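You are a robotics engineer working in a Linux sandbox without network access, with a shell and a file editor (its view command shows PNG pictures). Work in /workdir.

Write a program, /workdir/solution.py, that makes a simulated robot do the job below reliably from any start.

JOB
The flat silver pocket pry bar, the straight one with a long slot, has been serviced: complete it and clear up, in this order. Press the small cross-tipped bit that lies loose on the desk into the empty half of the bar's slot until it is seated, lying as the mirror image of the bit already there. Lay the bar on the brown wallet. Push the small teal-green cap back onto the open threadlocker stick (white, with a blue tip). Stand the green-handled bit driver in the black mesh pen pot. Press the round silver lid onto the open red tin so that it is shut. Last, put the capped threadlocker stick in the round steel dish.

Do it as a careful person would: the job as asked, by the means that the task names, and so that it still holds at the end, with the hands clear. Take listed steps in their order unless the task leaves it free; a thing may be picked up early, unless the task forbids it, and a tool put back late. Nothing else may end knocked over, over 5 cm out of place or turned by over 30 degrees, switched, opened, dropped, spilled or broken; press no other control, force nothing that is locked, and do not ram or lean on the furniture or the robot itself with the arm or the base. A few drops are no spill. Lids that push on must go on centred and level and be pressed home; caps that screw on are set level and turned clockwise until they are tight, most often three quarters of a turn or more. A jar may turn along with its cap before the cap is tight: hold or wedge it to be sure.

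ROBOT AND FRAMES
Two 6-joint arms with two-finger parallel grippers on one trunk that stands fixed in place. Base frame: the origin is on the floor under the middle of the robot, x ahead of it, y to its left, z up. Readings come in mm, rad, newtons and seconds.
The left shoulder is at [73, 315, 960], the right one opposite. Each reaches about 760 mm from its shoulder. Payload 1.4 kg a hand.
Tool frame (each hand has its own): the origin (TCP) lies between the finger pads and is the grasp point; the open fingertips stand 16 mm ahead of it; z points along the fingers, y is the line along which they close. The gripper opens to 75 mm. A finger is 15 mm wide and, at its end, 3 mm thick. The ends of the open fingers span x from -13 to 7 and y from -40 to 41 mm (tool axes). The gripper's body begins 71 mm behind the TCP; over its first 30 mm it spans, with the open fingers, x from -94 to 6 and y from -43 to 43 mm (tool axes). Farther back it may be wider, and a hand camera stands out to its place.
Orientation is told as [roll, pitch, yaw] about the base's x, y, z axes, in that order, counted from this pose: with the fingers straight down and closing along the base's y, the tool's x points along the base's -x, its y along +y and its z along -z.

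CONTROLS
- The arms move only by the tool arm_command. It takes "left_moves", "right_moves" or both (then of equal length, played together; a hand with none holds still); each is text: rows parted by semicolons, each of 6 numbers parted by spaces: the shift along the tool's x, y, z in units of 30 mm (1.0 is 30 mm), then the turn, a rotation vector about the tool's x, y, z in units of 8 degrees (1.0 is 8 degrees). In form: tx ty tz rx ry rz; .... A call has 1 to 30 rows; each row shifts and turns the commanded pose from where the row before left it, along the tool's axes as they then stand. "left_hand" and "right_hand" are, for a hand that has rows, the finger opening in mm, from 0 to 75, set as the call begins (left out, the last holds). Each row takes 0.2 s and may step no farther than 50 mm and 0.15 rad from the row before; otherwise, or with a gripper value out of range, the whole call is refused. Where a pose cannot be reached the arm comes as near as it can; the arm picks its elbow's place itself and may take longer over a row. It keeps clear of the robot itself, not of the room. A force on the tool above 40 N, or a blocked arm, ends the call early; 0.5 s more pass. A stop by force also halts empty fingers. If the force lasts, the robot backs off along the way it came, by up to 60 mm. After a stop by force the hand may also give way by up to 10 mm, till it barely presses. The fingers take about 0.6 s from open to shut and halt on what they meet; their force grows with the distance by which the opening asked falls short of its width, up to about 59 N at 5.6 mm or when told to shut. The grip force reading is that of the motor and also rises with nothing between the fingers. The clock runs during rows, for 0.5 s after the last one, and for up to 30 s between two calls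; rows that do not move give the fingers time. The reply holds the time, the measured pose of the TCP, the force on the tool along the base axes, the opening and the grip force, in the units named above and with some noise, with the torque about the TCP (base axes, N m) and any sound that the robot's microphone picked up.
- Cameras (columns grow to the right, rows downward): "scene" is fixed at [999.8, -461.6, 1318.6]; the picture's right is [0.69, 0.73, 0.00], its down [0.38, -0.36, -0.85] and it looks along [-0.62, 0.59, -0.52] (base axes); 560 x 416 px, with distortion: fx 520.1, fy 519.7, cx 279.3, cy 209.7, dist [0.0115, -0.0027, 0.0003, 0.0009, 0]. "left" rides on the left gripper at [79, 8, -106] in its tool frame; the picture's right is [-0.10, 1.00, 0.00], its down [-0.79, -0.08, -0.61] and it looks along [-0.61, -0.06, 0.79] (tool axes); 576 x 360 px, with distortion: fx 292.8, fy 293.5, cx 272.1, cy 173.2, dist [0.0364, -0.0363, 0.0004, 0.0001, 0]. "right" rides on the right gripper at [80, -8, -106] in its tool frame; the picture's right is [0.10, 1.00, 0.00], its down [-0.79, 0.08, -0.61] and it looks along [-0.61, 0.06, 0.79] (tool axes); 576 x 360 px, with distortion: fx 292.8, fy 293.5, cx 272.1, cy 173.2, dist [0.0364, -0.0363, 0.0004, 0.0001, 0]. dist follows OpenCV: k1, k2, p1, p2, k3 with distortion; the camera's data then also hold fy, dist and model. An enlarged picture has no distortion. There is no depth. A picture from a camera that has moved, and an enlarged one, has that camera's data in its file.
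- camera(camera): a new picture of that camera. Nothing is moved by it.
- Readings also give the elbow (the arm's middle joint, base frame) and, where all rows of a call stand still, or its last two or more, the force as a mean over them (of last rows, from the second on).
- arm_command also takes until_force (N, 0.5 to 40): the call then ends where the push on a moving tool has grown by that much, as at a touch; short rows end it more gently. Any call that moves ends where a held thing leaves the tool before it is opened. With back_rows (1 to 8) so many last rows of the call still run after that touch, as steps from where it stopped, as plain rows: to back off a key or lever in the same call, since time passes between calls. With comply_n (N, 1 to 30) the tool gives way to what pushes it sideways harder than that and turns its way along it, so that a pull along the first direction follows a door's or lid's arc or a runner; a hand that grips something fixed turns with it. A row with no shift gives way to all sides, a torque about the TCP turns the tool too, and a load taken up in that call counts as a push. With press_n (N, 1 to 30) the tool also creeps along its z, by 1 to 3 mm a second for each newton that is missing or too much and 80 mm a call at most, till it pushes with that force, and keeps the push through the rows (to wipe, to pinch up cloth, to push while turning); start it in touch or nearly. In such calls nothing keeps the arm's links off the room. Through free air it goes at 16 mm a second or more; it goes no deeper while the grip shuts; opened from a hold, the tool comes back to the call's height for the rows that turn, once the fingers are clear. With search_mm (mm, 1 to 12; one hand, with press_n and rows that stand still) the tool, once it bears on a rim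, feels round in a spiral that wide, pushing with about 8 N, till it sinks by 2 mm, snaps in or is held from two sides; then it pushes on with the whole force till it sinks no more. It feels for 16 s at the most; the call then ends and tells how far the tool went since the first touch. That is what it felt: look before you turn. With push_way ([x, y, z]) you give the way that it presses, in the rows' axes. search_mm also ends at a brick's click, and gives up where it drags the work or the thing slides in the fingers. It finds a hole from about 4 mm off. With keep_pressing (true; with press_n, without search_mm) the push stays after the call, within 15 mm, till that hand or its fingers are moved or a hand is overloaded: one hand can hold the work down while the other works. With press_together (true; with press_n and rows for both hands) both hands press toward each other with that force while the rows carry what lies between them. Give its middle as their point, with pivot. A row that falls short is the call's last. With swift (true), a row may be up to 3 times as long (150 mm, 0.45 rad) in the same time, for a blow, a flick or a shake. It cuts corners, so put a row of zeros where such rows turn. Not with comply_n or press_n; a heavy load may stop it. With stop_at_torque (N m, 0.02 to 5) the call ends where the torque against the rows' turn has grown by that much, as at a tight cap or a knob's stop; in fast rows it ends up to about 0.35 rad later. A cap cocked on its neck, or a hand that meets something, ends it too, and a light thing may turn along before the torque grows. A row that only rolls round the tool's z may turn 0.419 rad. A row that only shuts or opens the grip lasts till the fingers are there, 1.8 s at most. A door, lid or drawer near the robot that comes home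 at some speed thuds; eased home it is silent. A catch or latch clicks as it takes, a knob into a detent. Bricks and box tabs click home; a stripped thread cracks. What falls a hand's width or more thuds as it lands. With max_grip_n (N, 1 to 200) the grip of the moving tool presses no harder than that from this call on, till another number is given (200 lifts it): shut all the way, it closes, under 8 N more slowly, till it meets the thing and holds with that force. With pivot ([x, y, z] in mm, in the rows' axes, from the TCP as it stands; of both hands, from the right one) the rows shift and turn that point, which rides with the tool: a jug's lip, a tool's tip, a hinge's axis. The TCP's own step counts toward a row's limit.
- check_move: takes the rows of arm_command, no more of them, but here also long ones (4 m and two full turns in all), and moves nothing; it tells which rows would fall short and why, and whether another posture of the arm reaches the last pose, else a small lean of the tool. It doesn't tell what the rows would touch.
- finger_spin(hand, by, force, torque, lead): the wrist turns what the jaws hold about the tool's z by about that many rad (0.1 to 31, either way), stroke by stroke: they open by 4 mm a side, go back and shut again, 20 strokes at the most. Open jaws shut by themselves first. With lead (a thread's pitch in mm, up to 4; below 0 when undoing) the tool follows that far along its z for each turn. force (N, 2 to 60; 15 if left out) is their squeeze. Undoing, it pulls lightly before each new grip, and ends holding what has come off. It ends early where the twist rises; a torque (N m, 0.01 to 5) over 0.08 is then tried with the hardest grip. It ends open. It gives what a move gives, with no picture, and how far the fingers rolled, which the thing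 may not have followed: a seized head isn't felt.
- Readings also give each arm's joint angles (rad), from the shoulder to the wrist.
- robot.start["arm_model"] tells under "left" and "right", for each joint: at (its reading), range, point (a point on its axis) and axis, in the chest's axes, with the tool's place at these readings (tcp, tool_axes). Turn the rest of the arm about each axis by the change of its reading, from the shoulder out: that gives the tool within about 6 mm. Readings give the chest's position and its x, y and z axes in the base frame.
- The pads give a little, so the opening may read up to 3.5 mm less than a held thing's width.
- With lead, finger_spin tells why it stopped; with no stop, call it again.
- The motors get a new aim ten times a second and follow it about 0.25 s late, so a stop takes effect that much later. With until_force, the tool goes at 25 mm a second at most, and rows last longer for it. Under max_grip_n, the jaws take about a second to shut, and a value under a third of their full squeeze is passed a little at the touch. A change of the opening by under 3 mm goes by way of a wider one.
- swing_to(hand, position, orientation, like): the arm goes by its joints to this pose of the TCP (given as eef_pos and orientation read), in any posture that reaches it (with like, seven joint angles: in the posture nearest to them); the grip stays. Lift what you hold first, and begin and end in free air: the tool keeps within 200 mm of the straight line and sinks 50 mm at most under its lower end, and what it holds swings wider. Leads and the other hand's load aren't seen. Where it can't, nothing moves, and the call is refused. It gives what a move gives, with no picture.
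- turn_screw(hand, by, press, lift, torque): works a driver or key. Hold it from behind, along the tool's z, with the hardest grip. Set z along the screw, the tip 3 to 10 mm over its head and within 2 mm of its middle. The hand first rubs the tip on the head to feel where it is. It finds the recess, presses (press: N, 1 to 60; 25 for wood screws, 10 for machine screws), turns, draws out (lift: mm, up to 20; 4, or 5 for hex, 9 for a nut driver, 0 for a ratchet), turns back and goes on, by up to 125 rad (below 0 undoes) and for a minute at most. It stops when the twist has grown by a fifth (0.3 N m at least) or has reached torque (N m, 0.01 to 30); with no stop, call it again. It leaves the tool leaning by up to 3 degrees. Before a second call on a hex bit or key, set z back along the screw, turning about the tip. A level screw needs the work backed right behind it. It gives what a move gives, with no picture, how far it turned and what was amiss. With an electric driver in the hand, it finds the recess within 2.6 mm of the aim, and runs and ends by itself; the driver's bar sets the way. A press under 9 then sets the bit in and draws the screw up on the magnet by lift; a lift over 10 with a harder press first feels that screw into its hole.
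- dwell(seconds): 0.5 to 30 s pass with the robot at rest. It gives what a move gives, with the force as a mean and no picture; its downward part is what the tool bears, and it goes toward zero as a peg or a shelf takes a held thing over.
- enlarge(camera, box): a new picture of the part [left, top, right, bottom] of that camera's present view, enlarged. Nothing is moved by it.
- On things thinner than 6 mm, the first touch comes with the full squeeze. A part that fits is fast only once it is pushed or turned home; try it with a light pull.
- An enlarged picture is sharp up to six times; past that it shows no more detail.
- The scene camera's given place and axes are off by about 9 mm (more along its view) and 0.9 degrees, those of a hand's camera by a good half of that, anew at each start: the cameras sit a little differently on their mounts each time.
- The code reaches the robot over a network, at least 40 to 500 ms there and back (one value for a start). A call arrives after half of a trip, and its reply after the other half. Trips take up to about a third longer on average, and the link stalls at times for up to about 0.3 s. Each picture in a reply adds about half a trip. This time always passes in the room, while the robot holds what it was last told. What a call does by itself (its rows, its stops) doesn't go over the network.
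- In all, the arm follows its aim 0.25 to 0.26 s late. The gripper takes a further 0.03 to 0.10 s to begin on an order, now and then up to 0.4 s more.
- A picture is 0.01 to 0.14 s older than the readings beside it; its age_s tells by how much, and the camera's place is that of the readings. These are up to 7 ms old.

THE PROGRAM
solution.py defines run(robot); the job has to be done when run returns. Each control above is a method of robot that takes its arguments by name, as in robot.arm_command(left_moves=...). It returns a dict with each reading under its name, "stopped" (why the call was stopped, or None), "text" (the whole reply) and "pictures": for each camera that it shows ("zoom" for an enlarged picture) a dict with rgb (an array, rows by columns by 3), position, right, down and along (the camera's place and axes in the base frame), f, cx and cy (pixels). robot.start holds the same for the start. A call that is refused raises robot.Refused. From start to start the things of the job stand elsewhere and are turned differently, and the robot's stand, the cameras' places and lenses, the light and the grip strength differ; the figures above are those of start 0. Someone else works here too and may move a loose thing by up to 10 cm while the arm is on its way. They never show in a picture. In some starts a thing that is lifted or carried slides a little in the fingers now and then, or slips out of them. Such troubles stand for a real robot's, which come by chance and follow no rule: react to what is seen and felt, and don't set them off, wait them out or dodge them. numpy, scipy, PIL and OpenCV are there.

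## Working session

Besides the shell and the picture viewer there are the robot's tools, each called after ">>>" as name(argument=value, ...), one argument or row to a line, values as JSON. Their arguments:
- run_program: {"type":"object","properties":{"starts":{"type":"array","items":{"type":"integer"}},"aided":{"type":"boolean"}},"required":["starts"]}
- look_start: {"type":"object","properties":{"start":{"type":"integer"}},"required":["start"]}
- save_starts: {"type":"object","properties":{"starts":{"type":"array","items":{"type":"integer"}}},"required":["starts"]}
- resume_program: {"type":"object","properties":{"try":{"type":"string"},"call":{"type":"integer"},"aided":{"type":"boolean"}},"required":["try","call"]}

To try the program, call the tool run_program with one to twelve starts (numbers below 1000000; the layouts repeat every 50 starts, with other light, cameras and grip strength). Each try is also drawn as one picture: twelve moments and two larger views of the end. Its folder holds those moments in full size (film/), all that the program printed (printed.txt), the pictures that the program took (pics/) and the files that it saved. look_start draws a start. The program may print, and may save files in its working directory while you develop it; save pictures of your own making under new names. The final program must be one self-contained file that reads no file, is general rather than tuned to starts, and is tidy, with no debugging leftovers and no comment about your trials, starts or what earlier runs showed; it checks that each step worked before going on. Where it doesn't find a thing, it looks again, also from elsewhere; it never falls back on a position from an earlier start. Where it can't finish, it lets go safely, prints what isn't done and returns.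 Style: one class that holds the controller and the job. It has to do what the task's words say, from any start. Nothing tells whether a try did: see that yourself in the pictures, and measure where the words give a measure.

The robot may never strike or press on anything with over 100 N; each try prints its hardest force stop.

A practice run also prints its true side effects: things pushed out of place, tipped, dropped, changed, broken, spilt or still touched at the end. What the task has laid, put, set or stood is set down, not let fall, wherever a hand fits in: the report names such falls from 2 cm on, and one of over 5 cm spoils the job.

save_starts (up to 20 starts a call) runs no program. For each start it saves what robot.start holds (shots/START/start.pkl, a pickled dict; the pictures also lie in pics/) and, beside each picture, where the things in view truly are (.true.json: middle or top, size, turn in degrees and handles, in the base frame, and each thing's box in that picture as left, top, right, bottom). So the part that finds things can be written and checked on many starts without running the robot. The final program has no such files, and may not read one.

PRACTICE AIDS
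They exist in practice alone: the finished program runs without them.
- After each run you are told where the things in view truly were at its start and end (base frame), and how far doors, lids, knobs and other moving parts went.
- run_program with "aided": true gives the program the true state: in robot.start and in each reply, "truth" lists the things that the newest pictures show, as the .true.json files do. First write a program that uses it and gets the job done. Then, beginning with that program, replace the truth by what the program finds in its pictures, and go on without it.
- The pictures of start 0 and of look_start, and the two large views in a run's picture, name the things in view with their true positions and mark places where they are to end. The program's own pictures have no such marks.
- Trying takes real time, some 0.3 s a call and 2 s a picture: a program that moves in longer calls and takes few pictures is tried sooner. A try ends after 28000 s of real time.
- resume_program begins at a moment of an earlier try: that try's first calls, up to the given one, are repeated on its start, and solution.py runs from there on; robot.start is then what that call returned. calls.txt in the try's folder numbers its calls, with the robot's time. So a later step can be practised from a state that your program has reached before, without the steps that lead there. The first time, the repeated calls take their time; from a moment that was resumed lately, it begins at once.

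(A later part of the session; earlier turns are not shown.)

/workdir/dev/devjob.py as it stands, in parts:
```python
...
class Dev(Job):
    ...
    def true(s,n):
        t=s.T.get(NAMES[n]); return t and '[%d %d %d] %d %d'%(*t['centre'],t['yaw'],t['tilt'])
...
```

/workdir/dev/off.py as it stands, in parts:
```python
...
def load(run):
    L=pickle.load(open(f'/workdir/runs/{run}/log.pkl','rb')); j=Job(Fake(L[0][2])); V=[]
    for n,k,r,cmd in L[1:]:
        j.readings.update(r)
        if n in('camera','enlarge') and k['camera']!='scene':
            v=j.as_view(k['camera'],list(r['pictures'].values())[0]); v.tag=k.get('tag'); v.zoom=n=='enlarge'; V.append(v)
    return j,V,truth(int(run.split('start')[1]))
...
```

```bash
cd /workdir; cat dev/src/45_find.py dev/src/50_move.py dev/src/60_look.py
```

```text
    # ------------------------------------------------------------ searching

    def chart(self, views, cue, height):
        """One cue of all these views, laid out on the level plane at this height over the desk."""
        total, weights = 0, 0.2
        for view in views:
            back = inverse(self.eye(view))
            plane = np.c_[back[:3, :2] * CELL, carry(back, np.r_[CORNER, DESK + height])[0]]
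            warp = np.vstack([view.f * plane[:2] + np.outer(view.centre, plane[2]), plane[2]])

            def laid(image):
                return cv2.warpPerspective(image, warp, CELLS, flags=cv2.INTER_LINEAR | cv2.WARP_INVERSE_MAP)

            layer = edge_field(laid(view.tones[..., 1]), 1.5) if cue == "edge" else laid(view.cues[cue])
            depth = np.add.outer(np.float32(plane[2, 1] * np.arange(CELLS[1]) + plane[2, 2]),
                                 np.float32(plane[2, 0] * np.arange(CELLS[0])))
            weight = laid(view.free) * ramp(depth, 800, 350) * (depth > 0)
            total, weights = total + weight * np.array(cv2.split(layer)), weights + weight
        return (total / weights) ** (2 if cue == "busy" else 1)

    def sightings(self, name, views):
        """Poses at which a thing may rest on the desk, each with its score, the likeliest first."""
        marks = (MARKS | LATER_MARKS)[name]
        charts = [self.chart(views, cue, corners[0, 2]) for cue, corners in marks]
        yaws = np.arange(0, *TURNS.get(name, [1])) * DEG
        scores = np.zeros((len(yaws), *CELLS[::-1]), np.float32)
        for score, yaw in zip(scores, yaws):
            for chart, (cue, corners) in zip(charts, marks):
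                answer = sum(map(correlate, chart, cv2.split(stencil(cue, corners, yaw))))
                score += np.minimum(answer, 0.8) / len(charts)
        reach = np.minimum(*(norm(PLACES - arm.points[0, :2]) for arm in self.arm.values()))
        best = scores.max(0) * (reach < 830)
        while best.max() > 0.2:
            cell = np.unravel_index(best.argmax(), best.shape)
            pose = frame([*PLACES[cell], DESK], spin(yaws[scores[:, *cell].argmax()] * Z))
            if self.clearance(pose[None], np.zeros((1, 3)), [name, "desk"])[0] > 6:
                yield best[cell], pose
            best[norm(PLACES - PLACES[cell]) < SHAPES[name].half[0] + 8] = 0

    def calibrate(self, views):
        """Learn the arms' errors from how the coloured things shift from view to view.

        One kind of landmark may be mistaken, so each in turn is left to the last.
        """
        marks = []
        for name in LANDMARKS:
            for view in views:
                score, pose = next(self.sightings(name, [view]), (0, None))
                if score > 0.35 and self.outline(name, view, self.state, pose)[2] > 0.5:
                    point = MARKS[name][0][1][0] * Z
                    pixel = project(view, carry(inverse(self.eye(view)) @ pose, point))[0]
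                    marks.append((score, name, view, pose, point, pixel))
        start, best = self.belief(), (-1, None)
        for last in LANDMARKS:
            self.accept(start)
            support = 0
            for _, name, view, pose, point, pixel in sorted(marks, key=lambda mark: (mark[1] == last, -mark[0])):
                if name not in self.anchor:
                    self.believe(name, pose, LOST)
                fit = self.pin(name, view, point, pixel, LANDMARKS[name])
                if fit.surprise < 14:
                    self.accept(fit)
                    support += 14 - fit.surprise
            best = max(best, (support, self.belief()), key=FIRST)
        self.accept(best[1])
        self.anchor.clear()
    # ------------------------------------------------------------ moving

    def call(self, control, **arguments):
        reply = getattr(self.robot, control)(**arguments)
        self.readings.update(reply)
        self.snapped |= any(word in str(reply.get("heard")) for word in ("snap", "click"))
        return reply

    def play(self, hand, path, **options):
        """Command these joint angles one after the other, in rows that are short enough."""
        arm, rows = self.arm[hand], []
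        arm.parked = False
        for goal in path:
            start = self.solve(hand, arm.aim)[0]
            way = change_from(arm.aim, self.forward(hand, goal))
            count = int(max(norm(way[:3]) / 42, norm(way[3:]) / 0.13)) + 1
            for pose in self.forward(hand, np.linspace(start, goal, count + 1)[1:]):
                step = change_from(np.eye(4), inverse(arm.aim) @ pose) / ROW_UNITS
                rows.append(" ".join(f"{value:.5f}" for value in step))
                arm.aim = pose
        for first in range(0, len(rows), 30):
            moves = {hand + "_moves": ";".join(rows[first:first + 30])}
            try:
                stopped = self.call("arm_command", **moves, **options)["stopped"]
            except self.robot.Refused as refusal:
                stopped = refusal
            if stopped:
                self.halt(hand)
                raise Setback(f"the {hand} arm was stopped: {stopped}")

    def halt(self, hand):
        """After a call that ended early, both arms are commanded to where they are."""
        for either, arm in self.arm.items():
            arm.aim = self.read_pose(either)
        with suppress(self.robot.Refused):
            self.call("swing_to", hand=hand, position=list(self.readings[hand + "_eef_pos"]),
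                      orientation=list(self.readings[hand + "_orientation"]),
                      like=list(self.readings[hand + "_joint angles"]))

    def follow(self, hand, route, pace):
        """Go along a route of joint angles, easing in and out, and lead the joints' friction."""
        route = np.vstack([self.joints(hand), route])
        poses = self.forward(hand, route)
        legs = change_from(poses[:-1], poses[1:])
        way = np.r_[0, np.cumsum(np.maximum(norm(legs[:, :3]), 300 * norm(legs[:, 3:])) + 1e-6)]
        count = int(way[-1] / pace) + 3
        marks = np.cumsum(np.minimum(np.minimum(np.arange(1, count + 1), np.arange(count, 0, -1)), 2.5))
        path = np.transpose([np.interp(marks / marks[-1] * way[-1], way, angles) for angles in route.T])
        lead, path = np.zeros(6), np.vstack([route[0], path])
        for row, step in zip(path[1:], np.diff(path, axis=0)):
            lead = np.clip(lead + 4 * step, -SLIDING, SLIDING)
            row += lead
        self.play(hand, [*path[1:], path[-1]])

    def slide(self, hand, pose, pace=12):
        """Move the tool in a straight line."""
        start = self.tool(hand)
        poses = nudged(start, np.linspace(0, 1, 7)[1:, None] * change_from(start, pose))
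        self.follow(hand, self.joints_for(hand, poses)[0], pace)

    def travel(self, hand, pose):
        """Move the tool by its joints, lifted as far as needed to pass over everything."""
        start, goal = self.joints(hand), self.joints_for(hand, pose)[0]
        best = -np.inf, None
        for lift in np.arange(0, 41, 5) * DEG:
            ends = [np.r_[q[0], max(q[1] - lift, self.arm[hand].limits[1, 0] + 0.05), q[2:]]
                    for q in (start, goal)]
            route = np.vstack([np.linspace(start, ends[0], 5)[1:], np.linspace(*ends, 25)[1:],
                               np.linspace(ends[1], goal, 5)[1:]])
            poses = self.tool(hand, route)
            gaps = self.clearance(poses, self.body(hand))
            away = np.minimum(*(norm(poses[:, :3, 3] - end[:3, 3]) for end in (self.tool(hand), pose)))
            spare = np.min(gaps - np.minimum(0.3 * away, 25))
            best = max(best, (min(spare, 0), route), key=FIRST)
            if spare >= 0:
                break
        self.follow(hand, best[1], 30 if self.held(hand) else 38)

    def correction(self, hand, pose, within):
        """The step of as few joints as possible toward a pose, and how far off the tool is.

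        Joints stick and then jump, so each one that moves adds an error of its own.
        """
        joints = self.joints(hand)
        slopes = self.jacobian(hand, joints, carry(pose, FINGERTIP)[0]) / within[:, None]
        miss = slopes @ (self.joints_for(hand, pose)[0] - joints)
        best = np.inf, None
        for used in np.transpose(combinations(*[[False, True]] * 6))[1:]:
            step = np.zeros(6)
            step[used] = np.linalg.lstsq(slopes[:, used], miss, rcond=1e-3)[0]
            expected = np.sum((miss - slopes @ step) ** 2) + np.sum((slopes * JUMP * used) ** 2)
            best = min(best, (expected, step), key=FIRST)
        return best[1], norm(miss)

    def settle(self, hand, pose, across, height=1.5):
        """Jog the joints until the fingertips are within these distances of a pose."""
        arm, within = self.arm[hand], np.r_[across, across, height, np.full(3, 2.5 * DEG)]
        if self.correction(hand, pose, within)[1] < 1:
            return False
        if norm(change_from(self.tool(hand), pose)[:3]) > 6:
            self.slide(hand, pose, 8)
        for _ in range(8):
            step, miss = self.correction(hand, pose, within)
            if miss < 1:
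                break
            before, sense = self.joints(hand), np.sign(step)
            goal, way = before + step, ((step > 0).astype(int), range(6))
            jog = goal + sense * arm.jog[way]
            self.play(hand, [jog, goal + sense * SLIDING * np.clip(abs(step) / STICKING, 0, 1), goal, goal])
            short = (goal - self.joints(hand)) * sense
            arm.jog[way] = np.clip(arm.jog[way] + np.clip(short, -0.3 * DEG, 0.3 * DEG) / 2, SLIDING / 2, 3 * STICKING)
        return True

    def sunk(self, hand, pose):
        """How far the fingertips are below those of a pose."""
        return (carry(pose, FINGERTIP) - carry(self.tool(hand), FINGERTIP))[0, 2]

    def relax(self, hand):
        """Take the load off the arm: command it to where it is."""
        self.play(hand, np.linspace(self.solve(hand, self.arm[hand].aim)[0], self.joints(hand), 4)[1:])

    def descend(self, hand, pose, beyond):
        """Come straight down through a pose, by this much at most; whether something stopped it."""
        if self.sunk(hand, pose) < -6:
            self.slide(hand, raised(pose, 1), 5)
        while (sunk := self.sunk(hand, pose)) < beyond - 1:
            goal = raised(pose, -min(sunk + 4, beyond + 1))
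            step = self.correction(hand, goal, np.r_[1, 1, 0.5, np.full(3, 2 * DEG)])[0]
            goal, sense = self.joints(hand) + step, np.sign(step)
            self.play(hand, [goal - step / 2 + sense * STICKING, goal + sense * SLIDING, goal + sense * SLIDING])
            if self.snapped or self.sunk(hand, pose) < sunk + 0.7:
                return True
        return False

    def press(self, hand, pose, newtons):
        """Push straight down on what the hand touches, harder and harder, until it snaps home."""
        for force in np.arange(4, newtons + 1, 4):
            sunk = self.sunk(hand, pose)
            if self.snapped or sunk > 6:
                break
            goal = self.joints_for(hand, raised(pose, -sunk - 1))[0]
            give = -self.jacobian(hand, goal, carry(pose, FINGERTIP)[0])[2] / STIFFNESS
            start, goal = self.solve(hand, self.arm[hand].aim)[0], goal + give * force
            self.play(hand, [*np.linspace(start, goal, 3)[1:], goal])
        self.relax(hand)

    def grip(self, hand, width, **options):
        self.arm[hand].opening = width
        self.play(hand, [self.solve(hand, self.arm[hand].aim)[0]], **{hand + "_hand": float(width)}, **options)

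    # ------------------------------------------------------------ planning

    def held(self, hand):
        return [name for name, holder in self.holder.items() if holder == hand]

    def body(self, hand):
        """Points on the hand and on what it holds."""
        return np.vstack([hand_points(self.width(hand))]
                         + [carry(self.in_parent(name), hull_points(SHAPES[name])) for name in self.held(hand)])

    def clearance(self, poses, points, ignore=()):
        """The least distance from points that ride with each pose to the desk and what rests there."""
        spots = carry(poses, points)
        gap = np.full(len(poses), 99.0) if "desk" in ignore else spots[..., 2].min(1) - DESK
        for name in set(self.anchor) - set(self.holder) - set(ignore):
            form = SHAPES[name]
            local = carry(inverse(self.pose(name)), spots)
            outside = abs(local - form.middle) - form.half
            beside = norm(np.maximum(outside[..., :2], 0)) + np.minimum(outside[..., :2].max(-1), 0)
            if form.radius:
                beside = norm(local[..., :2]) - form.radius
            if name in WALLS:
                beside = np.maximum(beside, -beside - WALLS[name])
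            distance = np.hypot(np.maximum(beside, 0), np.maximum(outside[..., 2], 0))
            gap = np.minimum(gap, (distance + np.minimum(np.maximum(beside, outside[..., 2]), 0)).min(1))
        return gap

    def rate(self, hand, poses, points, ignore=(), rise=15):
        """What it costs to come down to each pose: high near a limit or a thing, else about 0."""
        cost = np.full(len(poses), np.inf)
        room = self.solve(hand, poses @ inverse(self.tool(hand)) @ self.read_pose(hand))[1]
        near = np.flatnonzero(room > -0.15)
        if len(near):
            room = np.minimum(*(self.joints_for(hand, raised(poses[near], z), 1)[1] for z in (0, rise)))
            near, room = near[room > 0.01], room[room > 0.01]
        if len(near):
            gap = np.minimum.reduce(
                [self.clearance(raised(poses[near], z), points, (*ignore, "desk")) for z in (0, rise / 2)]
                + [self.clearance(poses[near], HOUSING)])
            cost[near] = np.where(gap > 2, 0.06 / (room + 0.02) + 12 / np.maximum(gap, 2), np.inf)
        return cost

    # ------------------------------------------------------------ looking

    def picture(self, hand, name=None, whole=False):
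        """A view from a hand's camera: all of it, or enlarged on a thing."""
        if name is None:
            return self.as_view(hand, self.call("camera", camera=hand)["pictures"][hand])
        lens = self.arm[hand].lens
        here = SimpleNamespace(hand=hand, joints=self.joints(hand), width=self.width(hand))
        seen, slopes = self.seen_pose(name, here, self.state)
        form = self.shape_of(name, here)
        points = carry(seen, form.points if whole else form.focus)
        margin = 6 + 2 * np.sqrt(np.trace((slopes @ self.cover @ slopes.T)[:2, :2]))
        pixels = np.vstack([project(lens, points + [side, side, 0]) for side in (-margin, margin)])
        low, high = np.clip([pixels.min(0), pixels.max(0)], 0, lens.size)
        size = lens.size * np.clip(((high - low) / lens.size).max(), 1 / 6, 1)
        low = np.clip((low + high - size) / 2, 0, lens.size - size)
        box = [round(value) for value in np.r_[low, low + size]]
        return self.as_view(hand, self.call("enlarge", camera=hand, box=box)["pictures"]["zoom"])

    @staticmethod
    def merit(fit, share):
        """How good a fit is; 0 if it does not convince, or covers less than this share of the outline."""
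        sound = fit and fit.share > share and fit.score > 0.42 and fit.quality > 0.3 and fit.surprise < 30
        return fit.score + fit.quality if sound else 0

    def track(self, name, view):
        """Fit a thing to a view, and take the result if it convinces."""
        fit = self.match(name, view)
        if self.merit(fit, 0.45):
            self.accept(fit)
        return self.merit(fit, 0.45) > 0

    def measure(self, hand, name, share=0.0):
        """Measure a thing in an enlarged picture; if it fits badly, it may have shifted."""
        view, before = self.picture(hand, name), self.belief()
        fit = self.match(name, view)
        if self.merit(fit, share) < 1.35:
            self.doubt(name, 3 * SLID if name in self.holder else SHIFTED)
            shifted = self.match(name, view)
            if self.merit(shifted, share) > max(self.merit(fit, share) + 0.1, SHAPES[name].sure):
                fit = shifted
        self.accept(fit if self.merit(fit, share) else before)
        return self.merit(fit, share) > 0

    def look(self, hand, name):
        """Measure a thing that has to be about where it is believed to be."""
        if not self.measure(hand, name):
            if name not in self.holder:
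                self.forget(name)
            raise Setback(f"the {name} is not where it was")

    def lift(self, hand):
        """Raise a hand by its shoulder until it is above all that may stand on the desk."""
        route = self.joints(hand) - np.outer(np.arange(0, 0.5, 0.02), np.eye(6)[1])
        route = route[route[:, 1] > self.arm[hand].limits[1, 0]]
        low = np.sum(carry(self.tool(hand, route), self.body(hand))[..., 2].min(1) < HIGH)
        if low:
            self.follow(hand, route[:low + 1][-1:], 25)

    def park(self, hand):
        """Lift a hand and swing it out to its own side."""
        arm = self.arm[hand]
        if not arm.parked:
            swing = arm.at[0] + arm.axes[0, 2] * (0.6 * arm.side - heading(arm.tool[:3, 3] - arm.points[0]))
            self.lift(hand)
            self.travel(hand, self.tool(hand, np.r_[swing, arm.at[1] - 0.2, arm.at[2:]]))
            arm.parked = True

    def use(self, hand):
        self.park(HANDS[hand == "left"])

    def overlook(self, place, aside=0.0):
        """Bring the better placed camera to look down on a place, past what its hand holds."""
        best = np.inf, None, None
        for hand, arm in self.arm.items():
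            target = np.r_[place[:2], DESK]
            gazes = np.array([[-0.45, 0.38, 0.81], [-0.45, -0.38, 0.81]] if self.held(hand) else [[-0.37, 0, 0.93]])
            yaw, tilt, far, gaze = combinations(np.arange(-90, 91, 15) * DEG, np.arange(-20, 51, 5) * DEG,
                                                [1, 1.15, 1.3, 1.5], range(len(gazes)))
            axes = pointing(heading(target - arm.points[0]) + yaw, tilt)[:, :3, :3]
            camera = target - 290 * far[:, None] * (axes @ gazes[gaze, :, None])[..., 0]
            poses = frame(camera - axes @ arm.mount[:3, 3], axes)
            cost = self.rate(hand, poses, self.body(hand), rise=0) + abs(yaw - aside) + 2 * abs(tilt) + 2 * far
            cost += norm(target - arm.points[0]) / 400 + 0.2 * arm.parked
            cost[carry(poses, self.body(hand))[..., 2].min(1) < HIGH] = np.inf
            best = min(best, (cost.min(), hand, poses[cost.argmin()]), key=FIRST)
        _, hand, pose = best
        if hand is None:
            raise Setback("a place on the desk is out of sight")
        self.use(hand)
        self.lift(hand)
        self.travel(hand, pose)
        return hand

    def survey(self, swing=0.0):
        """Pictures of the whole desk, from the hands that are empty."""
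        views = []
        for hand in (hand for hand in HANDS if not self.held(hand)):
            self.use(hand)
            self.lift(hand)
            for posture in SURVEY[hand]:
                self.follow(hand, [posture + swing * np.eye(6)[0]], 38)
                if self.width(hand) > 70:
                    self.track("fingers", self.picture(hand, "fingers"))
                if self.width(hand) > 1:
                    self.grip(hand, 0)
                views.append(self.picture(hand))
        return views

    def confirm(self, name, pose):
        """Check a sighting from close by, and which way round a long thing lies."""
        hand = self.overlook(pose[:3, 3])
        self.believe(name, pose)
        view, fits = self.picture(hand, name, whole=True), []
        for turn in (0, np.pi) if name in ("bar", "bit", "driver") else (0,):
            self.believe(name, pose @ turned(Z, turn))
            fits.append(self.match(name, view))
        fit = max(fits, key=lambda fit: self.merit(fit, 0.4))
        if self.merit(fit, 0.4) > SHAPES[name].sure:
            self.accept(fit)
        else:
            del self.anchor[name]
        return name in self.anchor

    def outlooks(self, name):
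        """Ever wider sets of views in which to search for a thing."""
        if name in self.last_seen:
            yield [self.picture(self.overlook(self.last_seen[name], aside)) for aside in (-0.8, 0.8)]
        for swing in (0.0, 0.25, -0.25):
            yield self.survey(swing)

    def search(self, name, outlooks):
        for views in outlooks:
            if any(self.confirm(name, pose) for _, pose in islice(self.sightings(name, views), 3)):
                return True
        return False

    def need(self, *names):
        for name in names:
            if name not in self.anchor and not self.search(name, self.outlooks(name)):
                raise Setback(f"the {name} is nowhere to be seen")

    def find_all(self):
        """Survey the desk. The bar, the bit and whatever is in doubt are checked from close by."""
        for hand in HANDS:
            self.lift(hand)
        views = self.survey()
        self.calibrate(views)
        for name in MARKS:
            for _, pose in islice(self.sightings(name, views), name not in ("bar", "bit")):
                self.believe(name, pose)
                if sum(self.track(name, view) for view in views) < 2:
                    self.forget(name)
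        for name in MARKS:
            if name in self.anchor:
                self.doubt(name, SHIFTED / 2)
            else:
                self.search(name, [views])
```

```bash
cd /workdir; cat dev/src/70_handle.py dev/src/80_job.py; cat dev/devjob.py; cat dev/stub.py dev/build.py dev/show.sh dev/ovs.sh
```

```text
    # ------------------------------------------------------------ handling

    @staticmethod
    def grasps(name):
        """Tool poses in a thing's frame by which it can be picked up, and their costs."""
        grip = GRIPS[name]
        yaws = AROUND if SHAPES[name].radius else [np.pi, 0]
        yaw, spot, tilt, lean = combinations(yaws, range(len(grip.spots)), grip.tilts, grip.leans)
        spot = np.array(grip.spots, float)[spot]
        poses = pointing(yaw, tilt * DEG, lean * DEG)
        poses[:, :3, 3] = spot[:, :3] - poses[:, :3, :3] @ (FINGERTIP - grip.depth * Z)
        tips = np.vstack([finger(side, grip.opening)[0][:4] for side in (-1, 1)])
        poses[:, 2, 3] += np.maximum(grip.floor - carry(poses, tips)[..., 2].min(1), 0)
        return poses, spot[:, 3] + (tilt ** 2 + 16 * lean ** 2) / grip.ease ** 2

    def taking(self, name, pose):
        """For each hand and grasp, the cost of taking a thing up from this pose or of leaving it there.

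        An arm wavers most along its reach, so the fingers had better close across it.
        """
        grip, ignore = GRIPS[name], [name, "bar"] if name == "bit" else [name]
        grasps, costs = self.grasps(name)
        poses, play = pose @ grasps, grip.opening - grip.width
        return np.array([costs + self.rate(hand, poses, hand_points(grip.opening), ignore)
                         + 20 / play * abs(np.cos(heading(poses[:, :3, 1]) - heading(pose[:3, 3] - arm.points[0])))
                         for hand, arm in self.arm.items()])

    def plan(self, name):
        """What to pick up so as to bring a thing home, with which hand and grasp, and the halt at
        which to leave it: the thing, or its home, may first have to be set in a handier place."""
        home, grasps, start = HOMES[name], self.grasps(name)[0], self.belief()
        goals, goal_costs = self.goals(name)
        kinds = len(grasps) // (len(AROUND) if SHAPES[name].radius else 1)

        @cache
        def placing(hand, grasp, _home_pose):
            return np.min(goal_costs + self.rate_goals(HANDS[hand], name, grasps[grasp], goals))

        def homeward(limit):
            cost, best = self.taking(name, self.pose(name)), (limit, None)
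            for hand, grasp in zip(*np.unravel_index(np.argsort(cost, None), cost.shape)):
                if cost[hand, grasp] >= best[0]:
                    break
                total = cost[hand, grasp] + placing(hand, grasp % kinds, self.pose(home).tobytes())
                best = min(best, (total, (hand, grasp)), key=FIRST)
            return best

        least, choice = homeward(np.inf)
        best = name, choice, None
        for mover in (name, home) if home in GRIPS else (name,):
            here = self.taking(mover, self.pose(mover))
            for detour, pose in self.halts(mover):
                if detour + here.min() + 2 < least:
                    first = detour + here + self.taking(mover, pose)
                    self.believe(mover, pose)
                    second, onward = homeward(least - first.min()) if first.min() < least else (0, None)
                    self.accept(start)
                    if onward:
                        least, best = first.min() + second, (mover, divmod(first.argmin(), first.shape[1]), pose)
                        if second < 3.5:
                            break
        mover, choice, halt = best
        if choice is None:
            raise Setback(f"no hand can take the {name} to the {home}")
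        return mover, HANDS[choice[0]], self.grasps(mover)[0][choice[1]], halt

    def halts(self, name):
        """Free poses on the desk, between a thing and the others, and the cost of going by them."""
        start, found = self.pose(name), []
        ways = [(self.pose(other) - start)[:3, 3] * [1, 1, 0] for other in self.anchor if other not in self.holder]
        for far in (30, 70, 120, 190):
            bearings = {round(heading(way) / 0.4): way / norm(way) for way in ways if norm(way) > far}
            for bearing, turn in zip(*combinations(list(bearings), np.arange(-135, 181, 45) * DEG)):
                pose = nudged(start, np.r_[far * bearings[bearing], turn * Z])
                pose[2, 3] = DESK
                if self.clearance(pose[None], hull_points(SHAPES[name]), [name, "desk"])[0] > 25:
                    found.append((2 + far / 200 + abs(turn) / 4, pose))
        return sorted(found, key=FIRST)

    def rate_goals(self, hand, name, grasp, goals):
        home = HOMES[name]
        load = carry(inverse(grasp), hull_points(SHAPES[name]))
        poses = self.pose(home) @ goals @ grasp
        ignore = [name] if home in WALLS else [name, home]
        return self.rate(hand, poses, np.vstack([hand_points(GRIPS[name].opening), load]), ignore, GRIPS[name].rise)

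    def goals(self, name):
        """Poses in the frame of its home at which a thing may be let go, and their costs."""
        if name == "bit":
            return SEAT[None], np.zeros(1)
        if name == "bar":
            return raised(turned(Z, AROUND), 18), 0.5 * np.sin(AROUND) ** 2
        if name == "driver":
            turn, lean, way = combinations(AROUND, [0, 12 * DEG, 22 * DEG], AROUND[::3])
            upright = turned(Z, turn) @ turned(Y, np.pi / 2) @ frame([0, 0, -11.5])
            leaning = turned(Z, way) @ frame(np.outer(-58 * np.tan(lean), X)) @ turned(Y, lean) @ turned(Z, -way)
            return raised(leaning @ raised(upright, 61), 4), lean
        if name == "capped stick":
            turn, far, way = combinations(AROUND, [0, 18, 36], AROUND[::3])
            places = np.c_[far * np.cos(way), far * np.sin(way), np.full(len(far), 13.5)]
            return frame(places) @ turned(Z, turn), far / 50
        return raised(turned(Z, AROUND), {"cap": 55.6, "lid": 54.5}[name]), np.zeros(len(AROUND))

    def align(self, hand, pose_of, names, across, height=1.5):
        """Look and correct in turn, until a look leaves nothing to correct."""
        self.settle(hand, pose_of(), 1.5 * across, height)
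        for _ in range(3):
            for name in names:
                self.look(hand, name)
            if not self.settle(hand, pose_of(), across, height):
                return
        if norm(change_from(self.tool(hand), pose_of())[:2]) > 3 * across:
            raise Setback(f"the {hand} arm does not settle")

    def feel_desk(self, hand):
        """Tell the filter that the fingertips touch the desk."""
        self.visit(hand, self.joints(hand))
        tool, slopes = self.linearise(lambda states: self.tool(hand, None, states), self.state)
        tips = carry(tool, np.vstack([finger(side, self.width(hand))[0][:4] for side in (-1, 1)]))
        tip = tips[tips[:, 2].argmin()]
        fit = self.weigh(self.state, slopes, np.r_[Z, np.cross(tip - tool[:3, 3], Z)][None],
                         DESK - tip[2:], np.array([4.0]))
        if fit.surprise < 16:
            self.accept(fit)

    def pick(self, name, hand, grasp):
        def above(height):
            return raised(self.pose(name) @ grasp, height)

        grip = GRIPS[name]
        top = max(SHAPES[name].top - carry(grasp, FINGERTIP)[0, 2], 0)
        self.use(hand)
        self.grip(hand, grip.opening)
        self.travel(hand, above(top + 40))
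        self.look(hand, name)
        self.align(hand, lambda: above(top + 8), [name], min((grip.opening - grip.width) / 7, 2), 3)
        if grip.floor:
            self.align(hand, lambda: above(0), [name], 1.6, 1.6)
        else:
            self.settle(hand, above(3), 1.0)
            if self.descend(hand, above(0), 8):
                self.feel_desk(hand)
            self.relax(hand)
            self.look(hand, name)
        self.grip(hand, 0, max_grip_n=grip.force)
        if not self.spans(hand, name):
            self.grip(hand, grip.opening)
            self.doubt(name, SHIFTED)
            raise Setback(f"the {name} was not caught")
        self.take(name, hand)
        self.slide(hand, raised(self.tool(hand), 15), 6)
        if not self.spans(hand, name):
            raise Setback(f"the {name} has slipped out")

    def take(self, name, hand):
        """From now on the thing rides with the tool, between whose fingers it has been centred."""
        pose = inverse(self.tool(hand)) @ self.pose(name)
        if not SHAPES[name].radius:
            side = np.sign(pose[1, 1])
            pose = nudged(pose, np.r_[0, 0, 0, np.cross(pose[:3, 1], side * Y)])
        middle = carry(pose, SHAPES[name].middle)[0]
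        self.taken_at[name], self.holder[name] = self.pose(name), hand
        self.believe(name, nudged(pose, -middle[1] * np.eye(6)[1]), TAKEN)

    def spans(self, hand, name):
        """Whether the fingers stand as far apart as a thing is wide."""
        return -4.5 < self.width(hand) - GRIPS[name].width < 3

    def fetch(self, name):
        """Pick a thing up with a grasp that suits its home, if need be after setting it elsewhere."""
        for _ in range(3):
            mover, hand, grasp, halt = self.plan(name)
            self.pick(mover, hand, grasp)
            if halt is None:
                return
            self.put_down(mover, halt)
        raise Setback(f"no grasp of the {name} suits the {HOMES[name]}")

    def bring(self, name):
        """Fetch a thing, carry it above its home and measure both; gives the hand and the goal."""
        home = HOMES[name]
        for other in set(self.holder) - {name}:
            self.put_down(other, self.taken_at[other])
        self.need(name, home)
        if name not in self.holder:
            self.fetch(name)
        hand = self.holder[name]
        self.doubt(name, SLID)
        known = self.measure(hand, name)
        if name == "driver":
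            self.look(self.overlook(self.pose(home)[:3, 3]), home)
        goals, costs = self.goals(name)
        costs = costs + self.rate_goals(hand, name, inverse(self.in_parent(name)), goals)
        if np.isinf(costs.min()) or not known:
            self.put_down(name, self.taken_at[name])
            raise Setback(f"the {name} cannot be taken to the {home} as it is held")
        goal = goals[costs.argmin()]
        self.use(hand)
        self.travel(hand, self.tool_for(name, goal, GRIPS[name].rise))
        self.doubt(name, SLID)
        self.look(hand, name)
        if name != "driver":
            self.look(hand, home)
        return hand, goal

    def tool_for(self, name, goal, height=0.0):
        """The tool's pose that holds a thing this high above its goal."""
        return raised(self.pose(HOMES[name]) @ goal @ inverse(self.in_parent(name)), height)

    def release(self, name, opening, rise):
        """Let go of a thing and take the fingers away from it."""
        hand, pose = self.holder[name], self.pose(name)
        self.relax(hand)
        del self.holder[name]
        self.believe(name, pose, TAKEN)
        self.grip(hand, opening)
        self.slide(hand, raised(self.tool(hand), rise), 8)

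    def set_down(self, name, pose, rise):
        """Lower a held thing until it is borne, with the tool about at this pose, and let go."""
        hand = self.holder[name]
        self.settle(hand, raised(pose, 5), 2, 2)
        self.descend(hand, pose, 8)
        self.release(name, GRIPS[name].opening, rise)

    def put_down(self, name, place):
        """Set a held thing down on the desk."""
        hand = self.holder[name]
        self.use(hand)
        self.travel(hand, raised(place @ inverse(self.in_parent(name)), 35))
        self.doubt(name, SLID)
        self.measure(hand, name)
        self.set_down(name, place @ inverse(self.in_parent(name)), SHAPES[name].top + 25)
        self.believe(name, place)
        self.look(hand, name)

    def push_home(self, hand, name, goal, axes):
        """Press on a thing with the shut fingertips until it snaps home; if it sits badly, rub it over."""
        joint = JOINS[name]
        for spot in joint.spots:
            pose, seat = (frame(carry(where, spot)[0] - axes @ FINGERTIP, axes)
                          for where in (self.pose(name), self.pose(HOMES[name]) @ goal))
            self.grip(hand, 0)
            self.travel(hand, raised(pose, 12))
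            self.settle(hand, raised(pose, 4), 0.9)
            self.descend(hand, pose, 8)
            if not self.snapped and norm((seat - pose)[:2, 3]) > 1.5:
                seat[2, 3] = self.tool(hand)[2, 3] - 1
                self.settle(hand, seat, 0.9, 3)
            self.press(hand, seat, joint.newtons)
            self.slide(hand, raised(self.tool(hand), 25), 8)
            if self.snapped:
                return
            self.grip(hand, 40)
            self.doubt(name, PLACED)
            self.look(hand, HOMES[name])
            self.measure(hand, name)
        raise Setback(f"the {name} did not snap home")

    def join(self, name):
        """Bring a thing to its home, set it on and press it until it is heard to snap in."""
        joint = JOINS[name]
        if not self.snapped:
            hand, goal = self.bring(name)
            for height, across in zip(joint.heights, (1.2, 0.8)):
                self.align(hand, lambda: self.tool_for(name, goal, height), [name, HOMES[name]], across, 1.2)
            pose = self.tool_for(name, goal)
            if name != "bit":
                self.descend(hand, pose, 3)
            if name == "cap":
                if not self.snapped and self.sunk(hand, pose) < -7:
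                    raise Setback("the cap caught on the stick's tip")
                self.press(hand, pose, joint.newtons)
        if name in self.holder:
            self.release(name, joint.opening, joint.clear)
        if not self.snapped:
            self.believe(name, self.pose(HOMES[name]) @ raised(goal, joint.proud), PLACED)
            self.push_home(hand, name, goal, pose[:3, :3])
        self.forget(name)

    def offset(self, name):
        """Where a thing is, seen from its home."""
        return (inverse(self.pose(HOMES[name])) @ self.pose(name))[:3, 3]
    # ------------------------------------------------------------ the job

    def seat_bit(self):
        self.join("bit")

    def lay_bar(self):
        hand, goal = self.bring("bar")
        self.set_down("bar", self.tool_for("bar", goal), 40)
        self.look(hand, "bar")
        if norm(self.offset("bar") - 18 * Z) > 25:
            raise Setback("the bar does not lie on the wallet")

    def cap_stick(self):
        self.join("cap")
        self.believe("capped stick", self.pose("stick"), LYING / 2)
        self.forget("stick")

    def stand_driver(self):
        hand, goal = self.bring("driver")
        self.set_down("driver", self.tool_for("driver", goal), 50)
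        self.forget("driver")
        view = self.picture(self.overlook(self.pose("pot")[:3, 3]))
        mouth = norm(PLACES - self.pose("pot")[:2, 3]) < 45
        handle = self.chart([view], "green", 100)[0][mouth].sum() * CELL ** 2
        if handle < 150 and self.search("driver", islice(self.outlooks("driver"), 1)):
            raise Setback("the driver is not in the pot")

    def shut_tin(self):
        self.join("lid")

    def put_stick(self):
        hand, goal = self.bring("capped stick")
        self.set_down("capped stick", self.tool_for("capped stick", goal), 55)
        self.look(hand, "capped stick")
        if norm(self.offset("capped stick")[:2]) > 55:
            raise Setback("the stick is not in the dish")

    def recover(self):
        """After a setback: notice what has slipped out, and get the hands out of the way."""
        for hand in HANDS:
            for name in self.held(hand):
                if not self.spans(hand, name):
                    self.forget(name)
            if not self.arm[hand].parked:
                self.lift(hand)

    def attempt(self, step):
        self.snapped = False
        for _ in range(7):
            try:
                step()
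                return True
            except Setback as setback:
                print(setback)
                with suppress(Setback):
                    self.recover()
        return False

    def work(self):
        steps = {"press the bit into the bar": self.seat_bit, "lay the bar on the wallet": self.lay_bar,
                 "cap the stick": self.cap_stick, "stand the driver in the pot": self.stand_driver,
                 "shut the tin": self.shut_tin, "put the stick in the dish": self.put_stick}
        self.find_all()
        for words, step in list(steps.items()):
            if not self.attempt(step):
                break
            del steps[words]
        for name in list(self.holder):
            with suppress(Setback):
                self.put_down(name, self.taken_at[name])
        for hand in HANDS:
            with suppress(Setback):
                self.park(hand)
        print("Not done: " + "; ".join(steps) if steps else "All done.")


def run(robot):
    Job(robot).work()
"""dev subclass: logging"""
import sys; sys.path.insert(0,'/workdir/dev')
import importlib.util, pickle, traceback, time, os, shutil
import numpy as np, cv2
import glob
src=''.join(open(f).read() for f in sorted(glob.glob('/workdir/dev/src/*.py')))
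open('job_used.py','w').write(src)
spec=importlib.util.spec_from_file_location('job',os.path.abspath('job_used.py')); job=importlib.util.module_from_spec(spec); sys.modules['job']=job; spec.loader.exec_module(job)
from job import *
np.set_printoptions(precision=2,suppress=True,linewidth=200)
NAMES={'bar':'pocket pry bar','bit':'cross bit','wallet':'wallet','cap':'threadlocker cap','stick':'threadlocker stick','driver':'magnetic bit handle','pot':'pen pot','tin':'lever-lid tin','lid':'tin lid','dish':'steel parts dish'}
class Dev(Job):
    def __init__(s,robot):
        s.log=[('start',{},dict(robot.start),None)]; s.out=open('out.txt','w',buffering=1); s.T={t['name']:t for t in robot.start.get('truth',[])}; s.n=0; s.last_view=None
        super().__init__(robot)
    def checkpoint(s,tag):
        d={k:v for k,v in s.__dict__.items() if k not in('robot','out','log')}; d['readings']={k:v for k,v in s.readings.items() if k!='pictures'}; d['calls']=len(s.log)-1
        pickle.dump(d,open('ck_%s.pkl'%tag,'wb'))
    def say(s,*a): print('%3d %5.0f'%(len(s.log)-1,s.readings['clock']),*a,file=s.out)
    def call(s,control,**k):
        r=super().call(control,**k)
        for t in r.get('truth',[]): s.T[t['name']]=t
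        s.log.append((control,k,r,{h:s.arm[h].aim.copy() for h in HANDS}))
        if r.get('stopped'): s.say('STOP',r['text'][:300])
        if r.get('heard'): s.say('SOUND',r['heard'])
        return r
    def true(s,n):
        t=s.T.get(NAMES[n]); return t and '[%d %d %d] %d %d'%(*t['centre'],t['yaw'],t['tilt'])
    def true_pose(s,n):
        t=s.T[NAMES[n]]; return frame([*t['centre'][:2],t['foot_top_z'][0]],spin(Z*(t['yaw']+(180 if n=='bit' else 0))*DEG))
    def match(s,name,view,*a,**k):
        f=super().match(name,view,*a,**k)
        if s.quiet and view.f<330: return f
        if f is None: s.say('match',name,'not in view'); return f
        msg='%s sc%.2f q%.2f sh%.2f su%.0f'%(name,f.score,f.quality,f.share,f.surprise)
        e=''
        if name!='fingers':
            P=s.pose(name,f.state,view); c=carry(P,SHAPES[name].middle if name!='bar' else np.array([0,0,3.5]))[0]
            if name=='lid': c=carry(P,np.array([0,0,3.5]))[0]
            e='est %s %.0f %.0f true %s'%(c.round(1),heading(P[:3,0])/DEG,np.arccos(min(1,P[2,2]))/DEG,s.true(name))
        s.say('match',view.hand[0],'f%.0f'%view.f,msg,e)
        if not hasattr(view,'im'):
            view.im=(255*(view.rgb[:,:,::-1]/255)**.7).astype(np.uint8); view.k=len(s.log)-1; view.rows=0
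        p,d,_=s.outline(name,view,f.state)
        if len(p):
            for a in project(view,carry(inverse(s.eye(view,f.state))@s.pose(name,f.state,view),p)): cv2.circle(view.im,(int(a[0]*16),int(a[1]*16)),10,(0,255,0) if view.rows%2==0 else (255,0,255),-1,cv2.LINE_AA,4)
        view.rows+=1; cv2.putText(view.im,msg,(3,14+14*view.rows),0,0.42,(0,255,255),1); os.makedirs('ov',exist_ok=True); cv2.imwrite('ov/%03d.jpg'%view.k,view.im)
        return f
    def settle(s,hand,pose,*a,**k):
        n=len(s.log); e0=change_from(s.tool(hand),pose); r=super().settle(hand,pose,*a,**k); e=change_from(s.tool(hand),pose)
        if r: s.say('settle',len(s.log)-n,'from',e0[:3].round(1),'to',e[:3].round(1),(e[3:]/DEG).round(1))
        return r
    def play(s,hand,path,**k):
        super().play(hand,path,**k)
        if s.ref is not None: s.say('   ',(carry(s.tool(hand),FINGERTIP)-carry(s.ref,FINGERTIP))[0].round(1),'F',s.readings[hand+'_wrist_force'],*[(n,s.true(n)) for n in s.watch])
    ref=None; watch=[]
    def descend(s,hand,pose,*a):
        s.ref=pose; r=super().descend(hand,pose,*a); s.ref=None; s.say('descend',r); return r
    def press(s,hand,pose,*a):
        s.ref=pose; r=super().press(hand,pose,*a); s.ref=None; s.say('press',r); return r
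    def plan(s,name):
        t=time.time(); m,h,g,v=super().plan(name); s.say('PLAN',m,h,'tilt %.0f'%(np.arccos(min(1,-g[2,2]))/DEG),g[:3,3].round(),'%.1fs'%(time.time()-t),'' if v is None else ('VIA',v[:2,3].round(),round(heading(v[:3,0])/DEG))); return m,h,g,v
    def take(s,name,hand):
        s.say('TAKE',name,'width',s.width(hand),(inverse(s.tool(hand))@s.pose(name))[:3,3].round(1)); super().take(name,hand)
    def release(s,name,*a):
        h=s.holder[name]; s.say('RELEASE',name,(inverse(s.pose(HOMES[name]))@s.pose(name))[:3,3].round(1) if HOMES[name] in s.anchor else ''); super().release(name,*a)
    def recover(s):
        s.say('SETBACK',repr(sys.exc_info()[1])); super().recover()
    def attempt(s,step):
        s.say('STEP',step.__name__); s.checkpoint(step.__name__); r=super().attempt(step); s.save(); return r
    def find_all(s):
        s.quiet=True; super().find_all(); s.quiet=False; s.say('found',list(s.anchor))
    quiet=False
    def save(s):
        pickle.dump(s.log,open('log.pkl','wb'))
        pickle.dump({k:getattr(s,k) for k in('state','cover','anchor','holder')},open('state.pkl','wb'))
def runner(fn,cls=Dev):
    def run(robot):
        d=cls(robot)
        try: fn(d)
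        except Exception as e:
            d.say(traceback.format_exc()); print('FAILED',repr(e)[:150])
        finally: d.save()
    return run
NAMES['capped stick']='threadlocker stick'

def resumer(folder,tag,fn):
    """continue from a checkpoint of an earlier try (resume_program at its 'calls')"""
    def run(robot):
        d=Dev.__new__(Dev); d.__dict__.update(pickle.load(open(f'/workdir/runs/{folder}/ck_{tag}.pkl','rb')))
        d.robot=robot; d.out=open('out.txt','w',buffering=1); d.log=[None]*(d.calls+1)
        try: fn(d)
        except Exception as e:
            d.say(traceback.format_exc()); print('FAILED',repr(e)[:150])
        finally: d.save()
    return run
import sys; sys.path.insert(0,'/workdir/dev')
from devjob import *
run=runner(lambda d:d.work())
import glob
src=''.join(open(f).read() for f in sorted(glob.glob('/workdir/dev/src/*.py')))
open('/workdir/dev/job.py','w').write(src)
#!/bin/bash
# show.sh run from to [pattern]
awk -v a=$2 -v b=$3 '$1>=a && $1<=b' /workdir/runs/$1/out.txt | grep -E "${4:-.}" | sed -E 's/^ *([0-9]+) +[0-9]+ /\1 /; s/match //; s/\[ +/[/g; s/ +/ /g; s/est //; s/true/T/' | cut -c1-130
#!/bin/bash
# ovs.sh run cols scale n n n
r=$1; c=$2; s=$3; shift 3; python /workdir/dev/tile.py $c $s $(for n in "$@"; do printf "/workdir/runs/$r/ov/%03d.jpg " $n; done)
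```

```bash
cd /workdir; cat dev/ed.py dev/t8.py dev/refine2.py; ls runs | tail -12; python - <<'E'
import json,glob
f=sorted(glob.glob('shots/0/pics/*scene.true.json'))[0]
for t in json.load(open(f))['things'] if isinstance(json.load(open(f)),dict) else json.load(open(f)):
    if 'tin' in t['name'] or 'dish' in t['name']: print(t)
E
grep STEP runs/018_start*/out.txt
```

```text
def sub(p,*pairs):
    p='/workdir/dev/src/'+p if '/' not in p else p
    s=open(p).read()
    for a,b in pairs:
        assert a in s,(p,a); s=s.replace(a,b)
    open(p,'w').write(s)
def cut(p,a,b,new):
    p='/workdir/dev/src/'+p if '/' not in p else p
    s=open(p).read(); i=s.index(a); k=s.index(b,i) if b else len(s); open(p,'w').write(s[:i]+new+s[k:])
from off import *
import time,os
from v4 import prep
j,V,T=prep(os.environ.get('RUN','013_start1')); j.readings.update(pickle.load(open('/workdir/runs/013_start1/log.pkl','rb'))[0][2])
NAMES['capped stick']=NAMES['stick']
for s in map(int,sys.argv[1:]) if sys.argv[1:] else range(40):
    T=truth(s); out=[]; j.anchor={}
    for n in NAMES:
        if NAMES[n] in T and n!='capped stick': j.believe(n,true_pose(T,n))
    t=time.time()
    for n in HOMES:
        if n=='capped stick': j.believe(n,j.pose('stick')); j.forget('stick')
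        if n not in j.anchor: continue
        try:
            t1=time.time(); m,h,g,v=j.plan(n); z=g[:3,2]; out.append('%s:%s %.0f%s'%(n[:3],h[0],np.arccos(min(1,-z[2]))/DEG,'' if v is None else ' VIA %s%s%d(%.0fs)'%(m,(v-j.pose(m))[:2,3].round(),wrap(heading(v[:3,0])-heading(j.pose(m)[:3,0]))/DEG,time.time()-t1)))
            if v is not None and m!=n: j.believe(m,v); m,h,g,v=j.plan(n); out.append('then %s %.0f %s'%(h[0],np.arccos(min(1,-g[2,2]))/DEG,v is None))
        except Setback as e: out.append(n[:3]+':NONE')
        j.forget(n)
    print(s,*out,'%.1fs'%(time.time()-t),flush=True)
"""offline: refine shape parameters over views; pose nudges are in the thing's own frame and may be shared by groups"""
from off import *
from scipy.spatial import cKDTree
def dense(j,name,v,state,pose):
    p,d,s=j.outline(name,v,state,pose)
    seen=inverse(j.eye(v,state))@pose
    return j.traced(v,seen,p,d)+(seen,p)
def refine(name,setter,p0,items,prior,rounds=7,reach=(4,3,2.5,2,2,1.5,1.5),sp=1.0):
    """items: list of [job,view,state,pose,group]"""
    keys=list(p0); p=np.array([p0[k] for k in keys],float); G=sorted({it[4] for it in items}); ch={g:np.zeros(6) for g in G}
    def setp(p): setter(SimpleNamespace(**dict(zip(keys,p))))
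    def at(it): return it[3]@nudged(np.eye(4),ch[it[4]])
    for r in range(rounds):
        setp(p); E=[]; rc=reach[min(r,len(reach)-1)]
        for it in items:
            px,n,seen,pts=dense(it[0],name,it[1],it[2],at(it))
            m,cl=it[0].nearest_edges(it[1],px,n,rc); E.append((px,n,m,cl,seen,pts))
        N=len(p)+6*len(G); A=[];b=[];rms=[]; Jp=[np.zeros((len(e[0]),len(p))) for e in E]
        for k in range(len(p)):
            q=p.copy(); q[k]+=0.05; setp(q)
            for i,it in enumerate(items):
                px2,n2,_,_=dense(it[0],name,it[1],it[2],at(it)); px,n,m,cl,seen,pts=E[i]
                dd,ii=cKDTree(np.c_[px2,8*doubled(n2)]).query(np.c_[px,8*doubled(n)])
                g=((px2[ii]-px)*n2[ii]).sum(1)*np.sign((n2[ii]*n).sum(1))
                Jp[i][:,k]=np.where((dd<5)&(abs(g)<0.12*it[1].f/seen[2,3]),g/0.05,0)
        setp(p)
        for i,it in enumerate(items):
            px,n,m,cl,seen,pts=E[i]; o=len(p)+6*G.index(it[4])
            rows=np.einsum('nk,nkj->nj',n,pixel_motion(it[1],carry(seen,pts),seen[:3,3]))@np.kron(np.eye(2),seen[:3,:3])
            w=np.sqrt(cl/(1+(m/(0.6*rc))**2)**2)/0.7
            a=np.zeros((len(m),N)); a[:,:len(p)]=Jp[i]; a[:,o:o+6]=rows
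            A.append(a*w[:,None]); b.append(m*w); rms.append(np.mean(cl*(abs(m)<1)))
        for i,g in enumerate(G):
            a=np.zeros((6,N)); a[:,len(p)+6*i:len(p)+6*i+6]=np.diag(1/prior); A.append(a); b.append(-ch[g]/prior)
        a=np.zeros((len(p),N)); a[:,:len(p)]=np.eye(len(p))/sp; A.append(a); b.append((np.array([p0[k] for k in keys])-p)/sp)
        x=np.linalg.lstsq(np.vstack(A),np.concatenate(b),rcond=None)[0]
        p=p+x[:len(p)]
        for i,g in enumerate(G): ch[g]=ch[g]+x[len(p)+6*i:len(p)+6*i+6]
    setp(p); print(name,{k:round(float(x),2) for k,x in zip(keys,p)},np.round(rms,2))
    return [at(it) for it in items],ch
def show(j,name,v,st,pose,up=1,gamma=.6,crop=None):
    im=cv2.resize((255*(v.rgb[:,:,::-1]/255)**gamma).astype(np.uint8),None,fx=up,fy=up,interpolation=cv2.INTER_CUBIC)
    P=(dense(j,name,v,st,pose)[0]+0.5)*up-0.5
    for a in P: cv2.circle(im,(int(a[0]*16),int(a[1]*16)),12,(0,255,0),-1,cv2.LINE_AA,4)
    if crop:
        c=np.clip((P.min(0)+P.max(0))/2-np.array(crop)/2,0,np.array(im.shape[1::-1])-crop).astype(int); im=im[c[1]:c[1]+crop[1],c[0]:c[0]+crop[0]]
    return im
017_start0
017_start12
017_start14
017_start2
017_start6
017_start8
018_start0
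018_start12
018_start14
018_start2
018_start6
018_start8
{'name': 'lever-lid tin', 'centre': [384.0, 211.0, 789.0], 'size': [75.0, 73.0, 58.0], 'yaw': -51.0, 'tilt': 0, 'foot_top_z': [760.0, 817.0], 'box': [295, 170, 332, 213]}
{'name': 'steel parts dish', 'centre': [691.0, 145.0, 781.0], 'size': [150.0, 146.0, 42.0], 'yaw': 147.0, 'tilt': 0, 'foot_top_z': [760.0, 802.0], 'box': [378, 243, 478, 315]}
{'name': 'tin lid', 'centre': [276.0, 177.0, 764.0], 'size': [70.0, 68.0, 7.0], 'yaw': -45.0, 'tilt': 0, 'foot_top_z': [760.0, 767.0], 'box': [249, 179, 282, 197]}
runs/018_start0/out.txt: 30    65 STEP seat_bit
runs/018_start0/out.txt: 80   127 STEP lay_bar
runs/018_start0/out.txt:102   155 STEP cap_stick
runs/018_start0/out.txt:136   200 STEP stand_driver
runs/018_start0/out.txt:173   278 STEP shut_tin
runs/018_start12/out.txt: 29    70 STEP seat_bit
runs/018_start12/out.txt:100   155 STEP lay_bar
runs/018_start12/out.txt:129   193 STEP cap_stick
runs/018_start12/out.txt:188   265 STEP stand_driver
runs/018_start12/out.txt:250   387 STEP shut_tin
runs/018_start12/out.txt:585   812 STEP put_stick
runs/018_start14/out.txt: 29    70 STEP seat_bit
runs/018_start14/out.txt: 66   124 STEP lay_bar
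runs/018_start14/out.txt: 89   161 STEP cap_stick
runs/018_start14/out.txt:140   237 STEP stand_driver
runs/018_start2/out.txt: 31    70 STEP seat_bit
runs/018_start6/out.txt: 33    81 STEP seat_bit
runs/018_start8/out.txt: 29    67 STEP seat_bit
runs/018_start8/out.txt: 88   136 STEP lay_bar
runs/018_start8/out.txt:116   172 STEP cap_stick
runs/018_start8/out.txt:154   222 STEP stand_driver
runs/018_start8/out.txt:188   287 STEP shut_tin
runs/018_start8/out.txt:378   525 STEP put_stick
```

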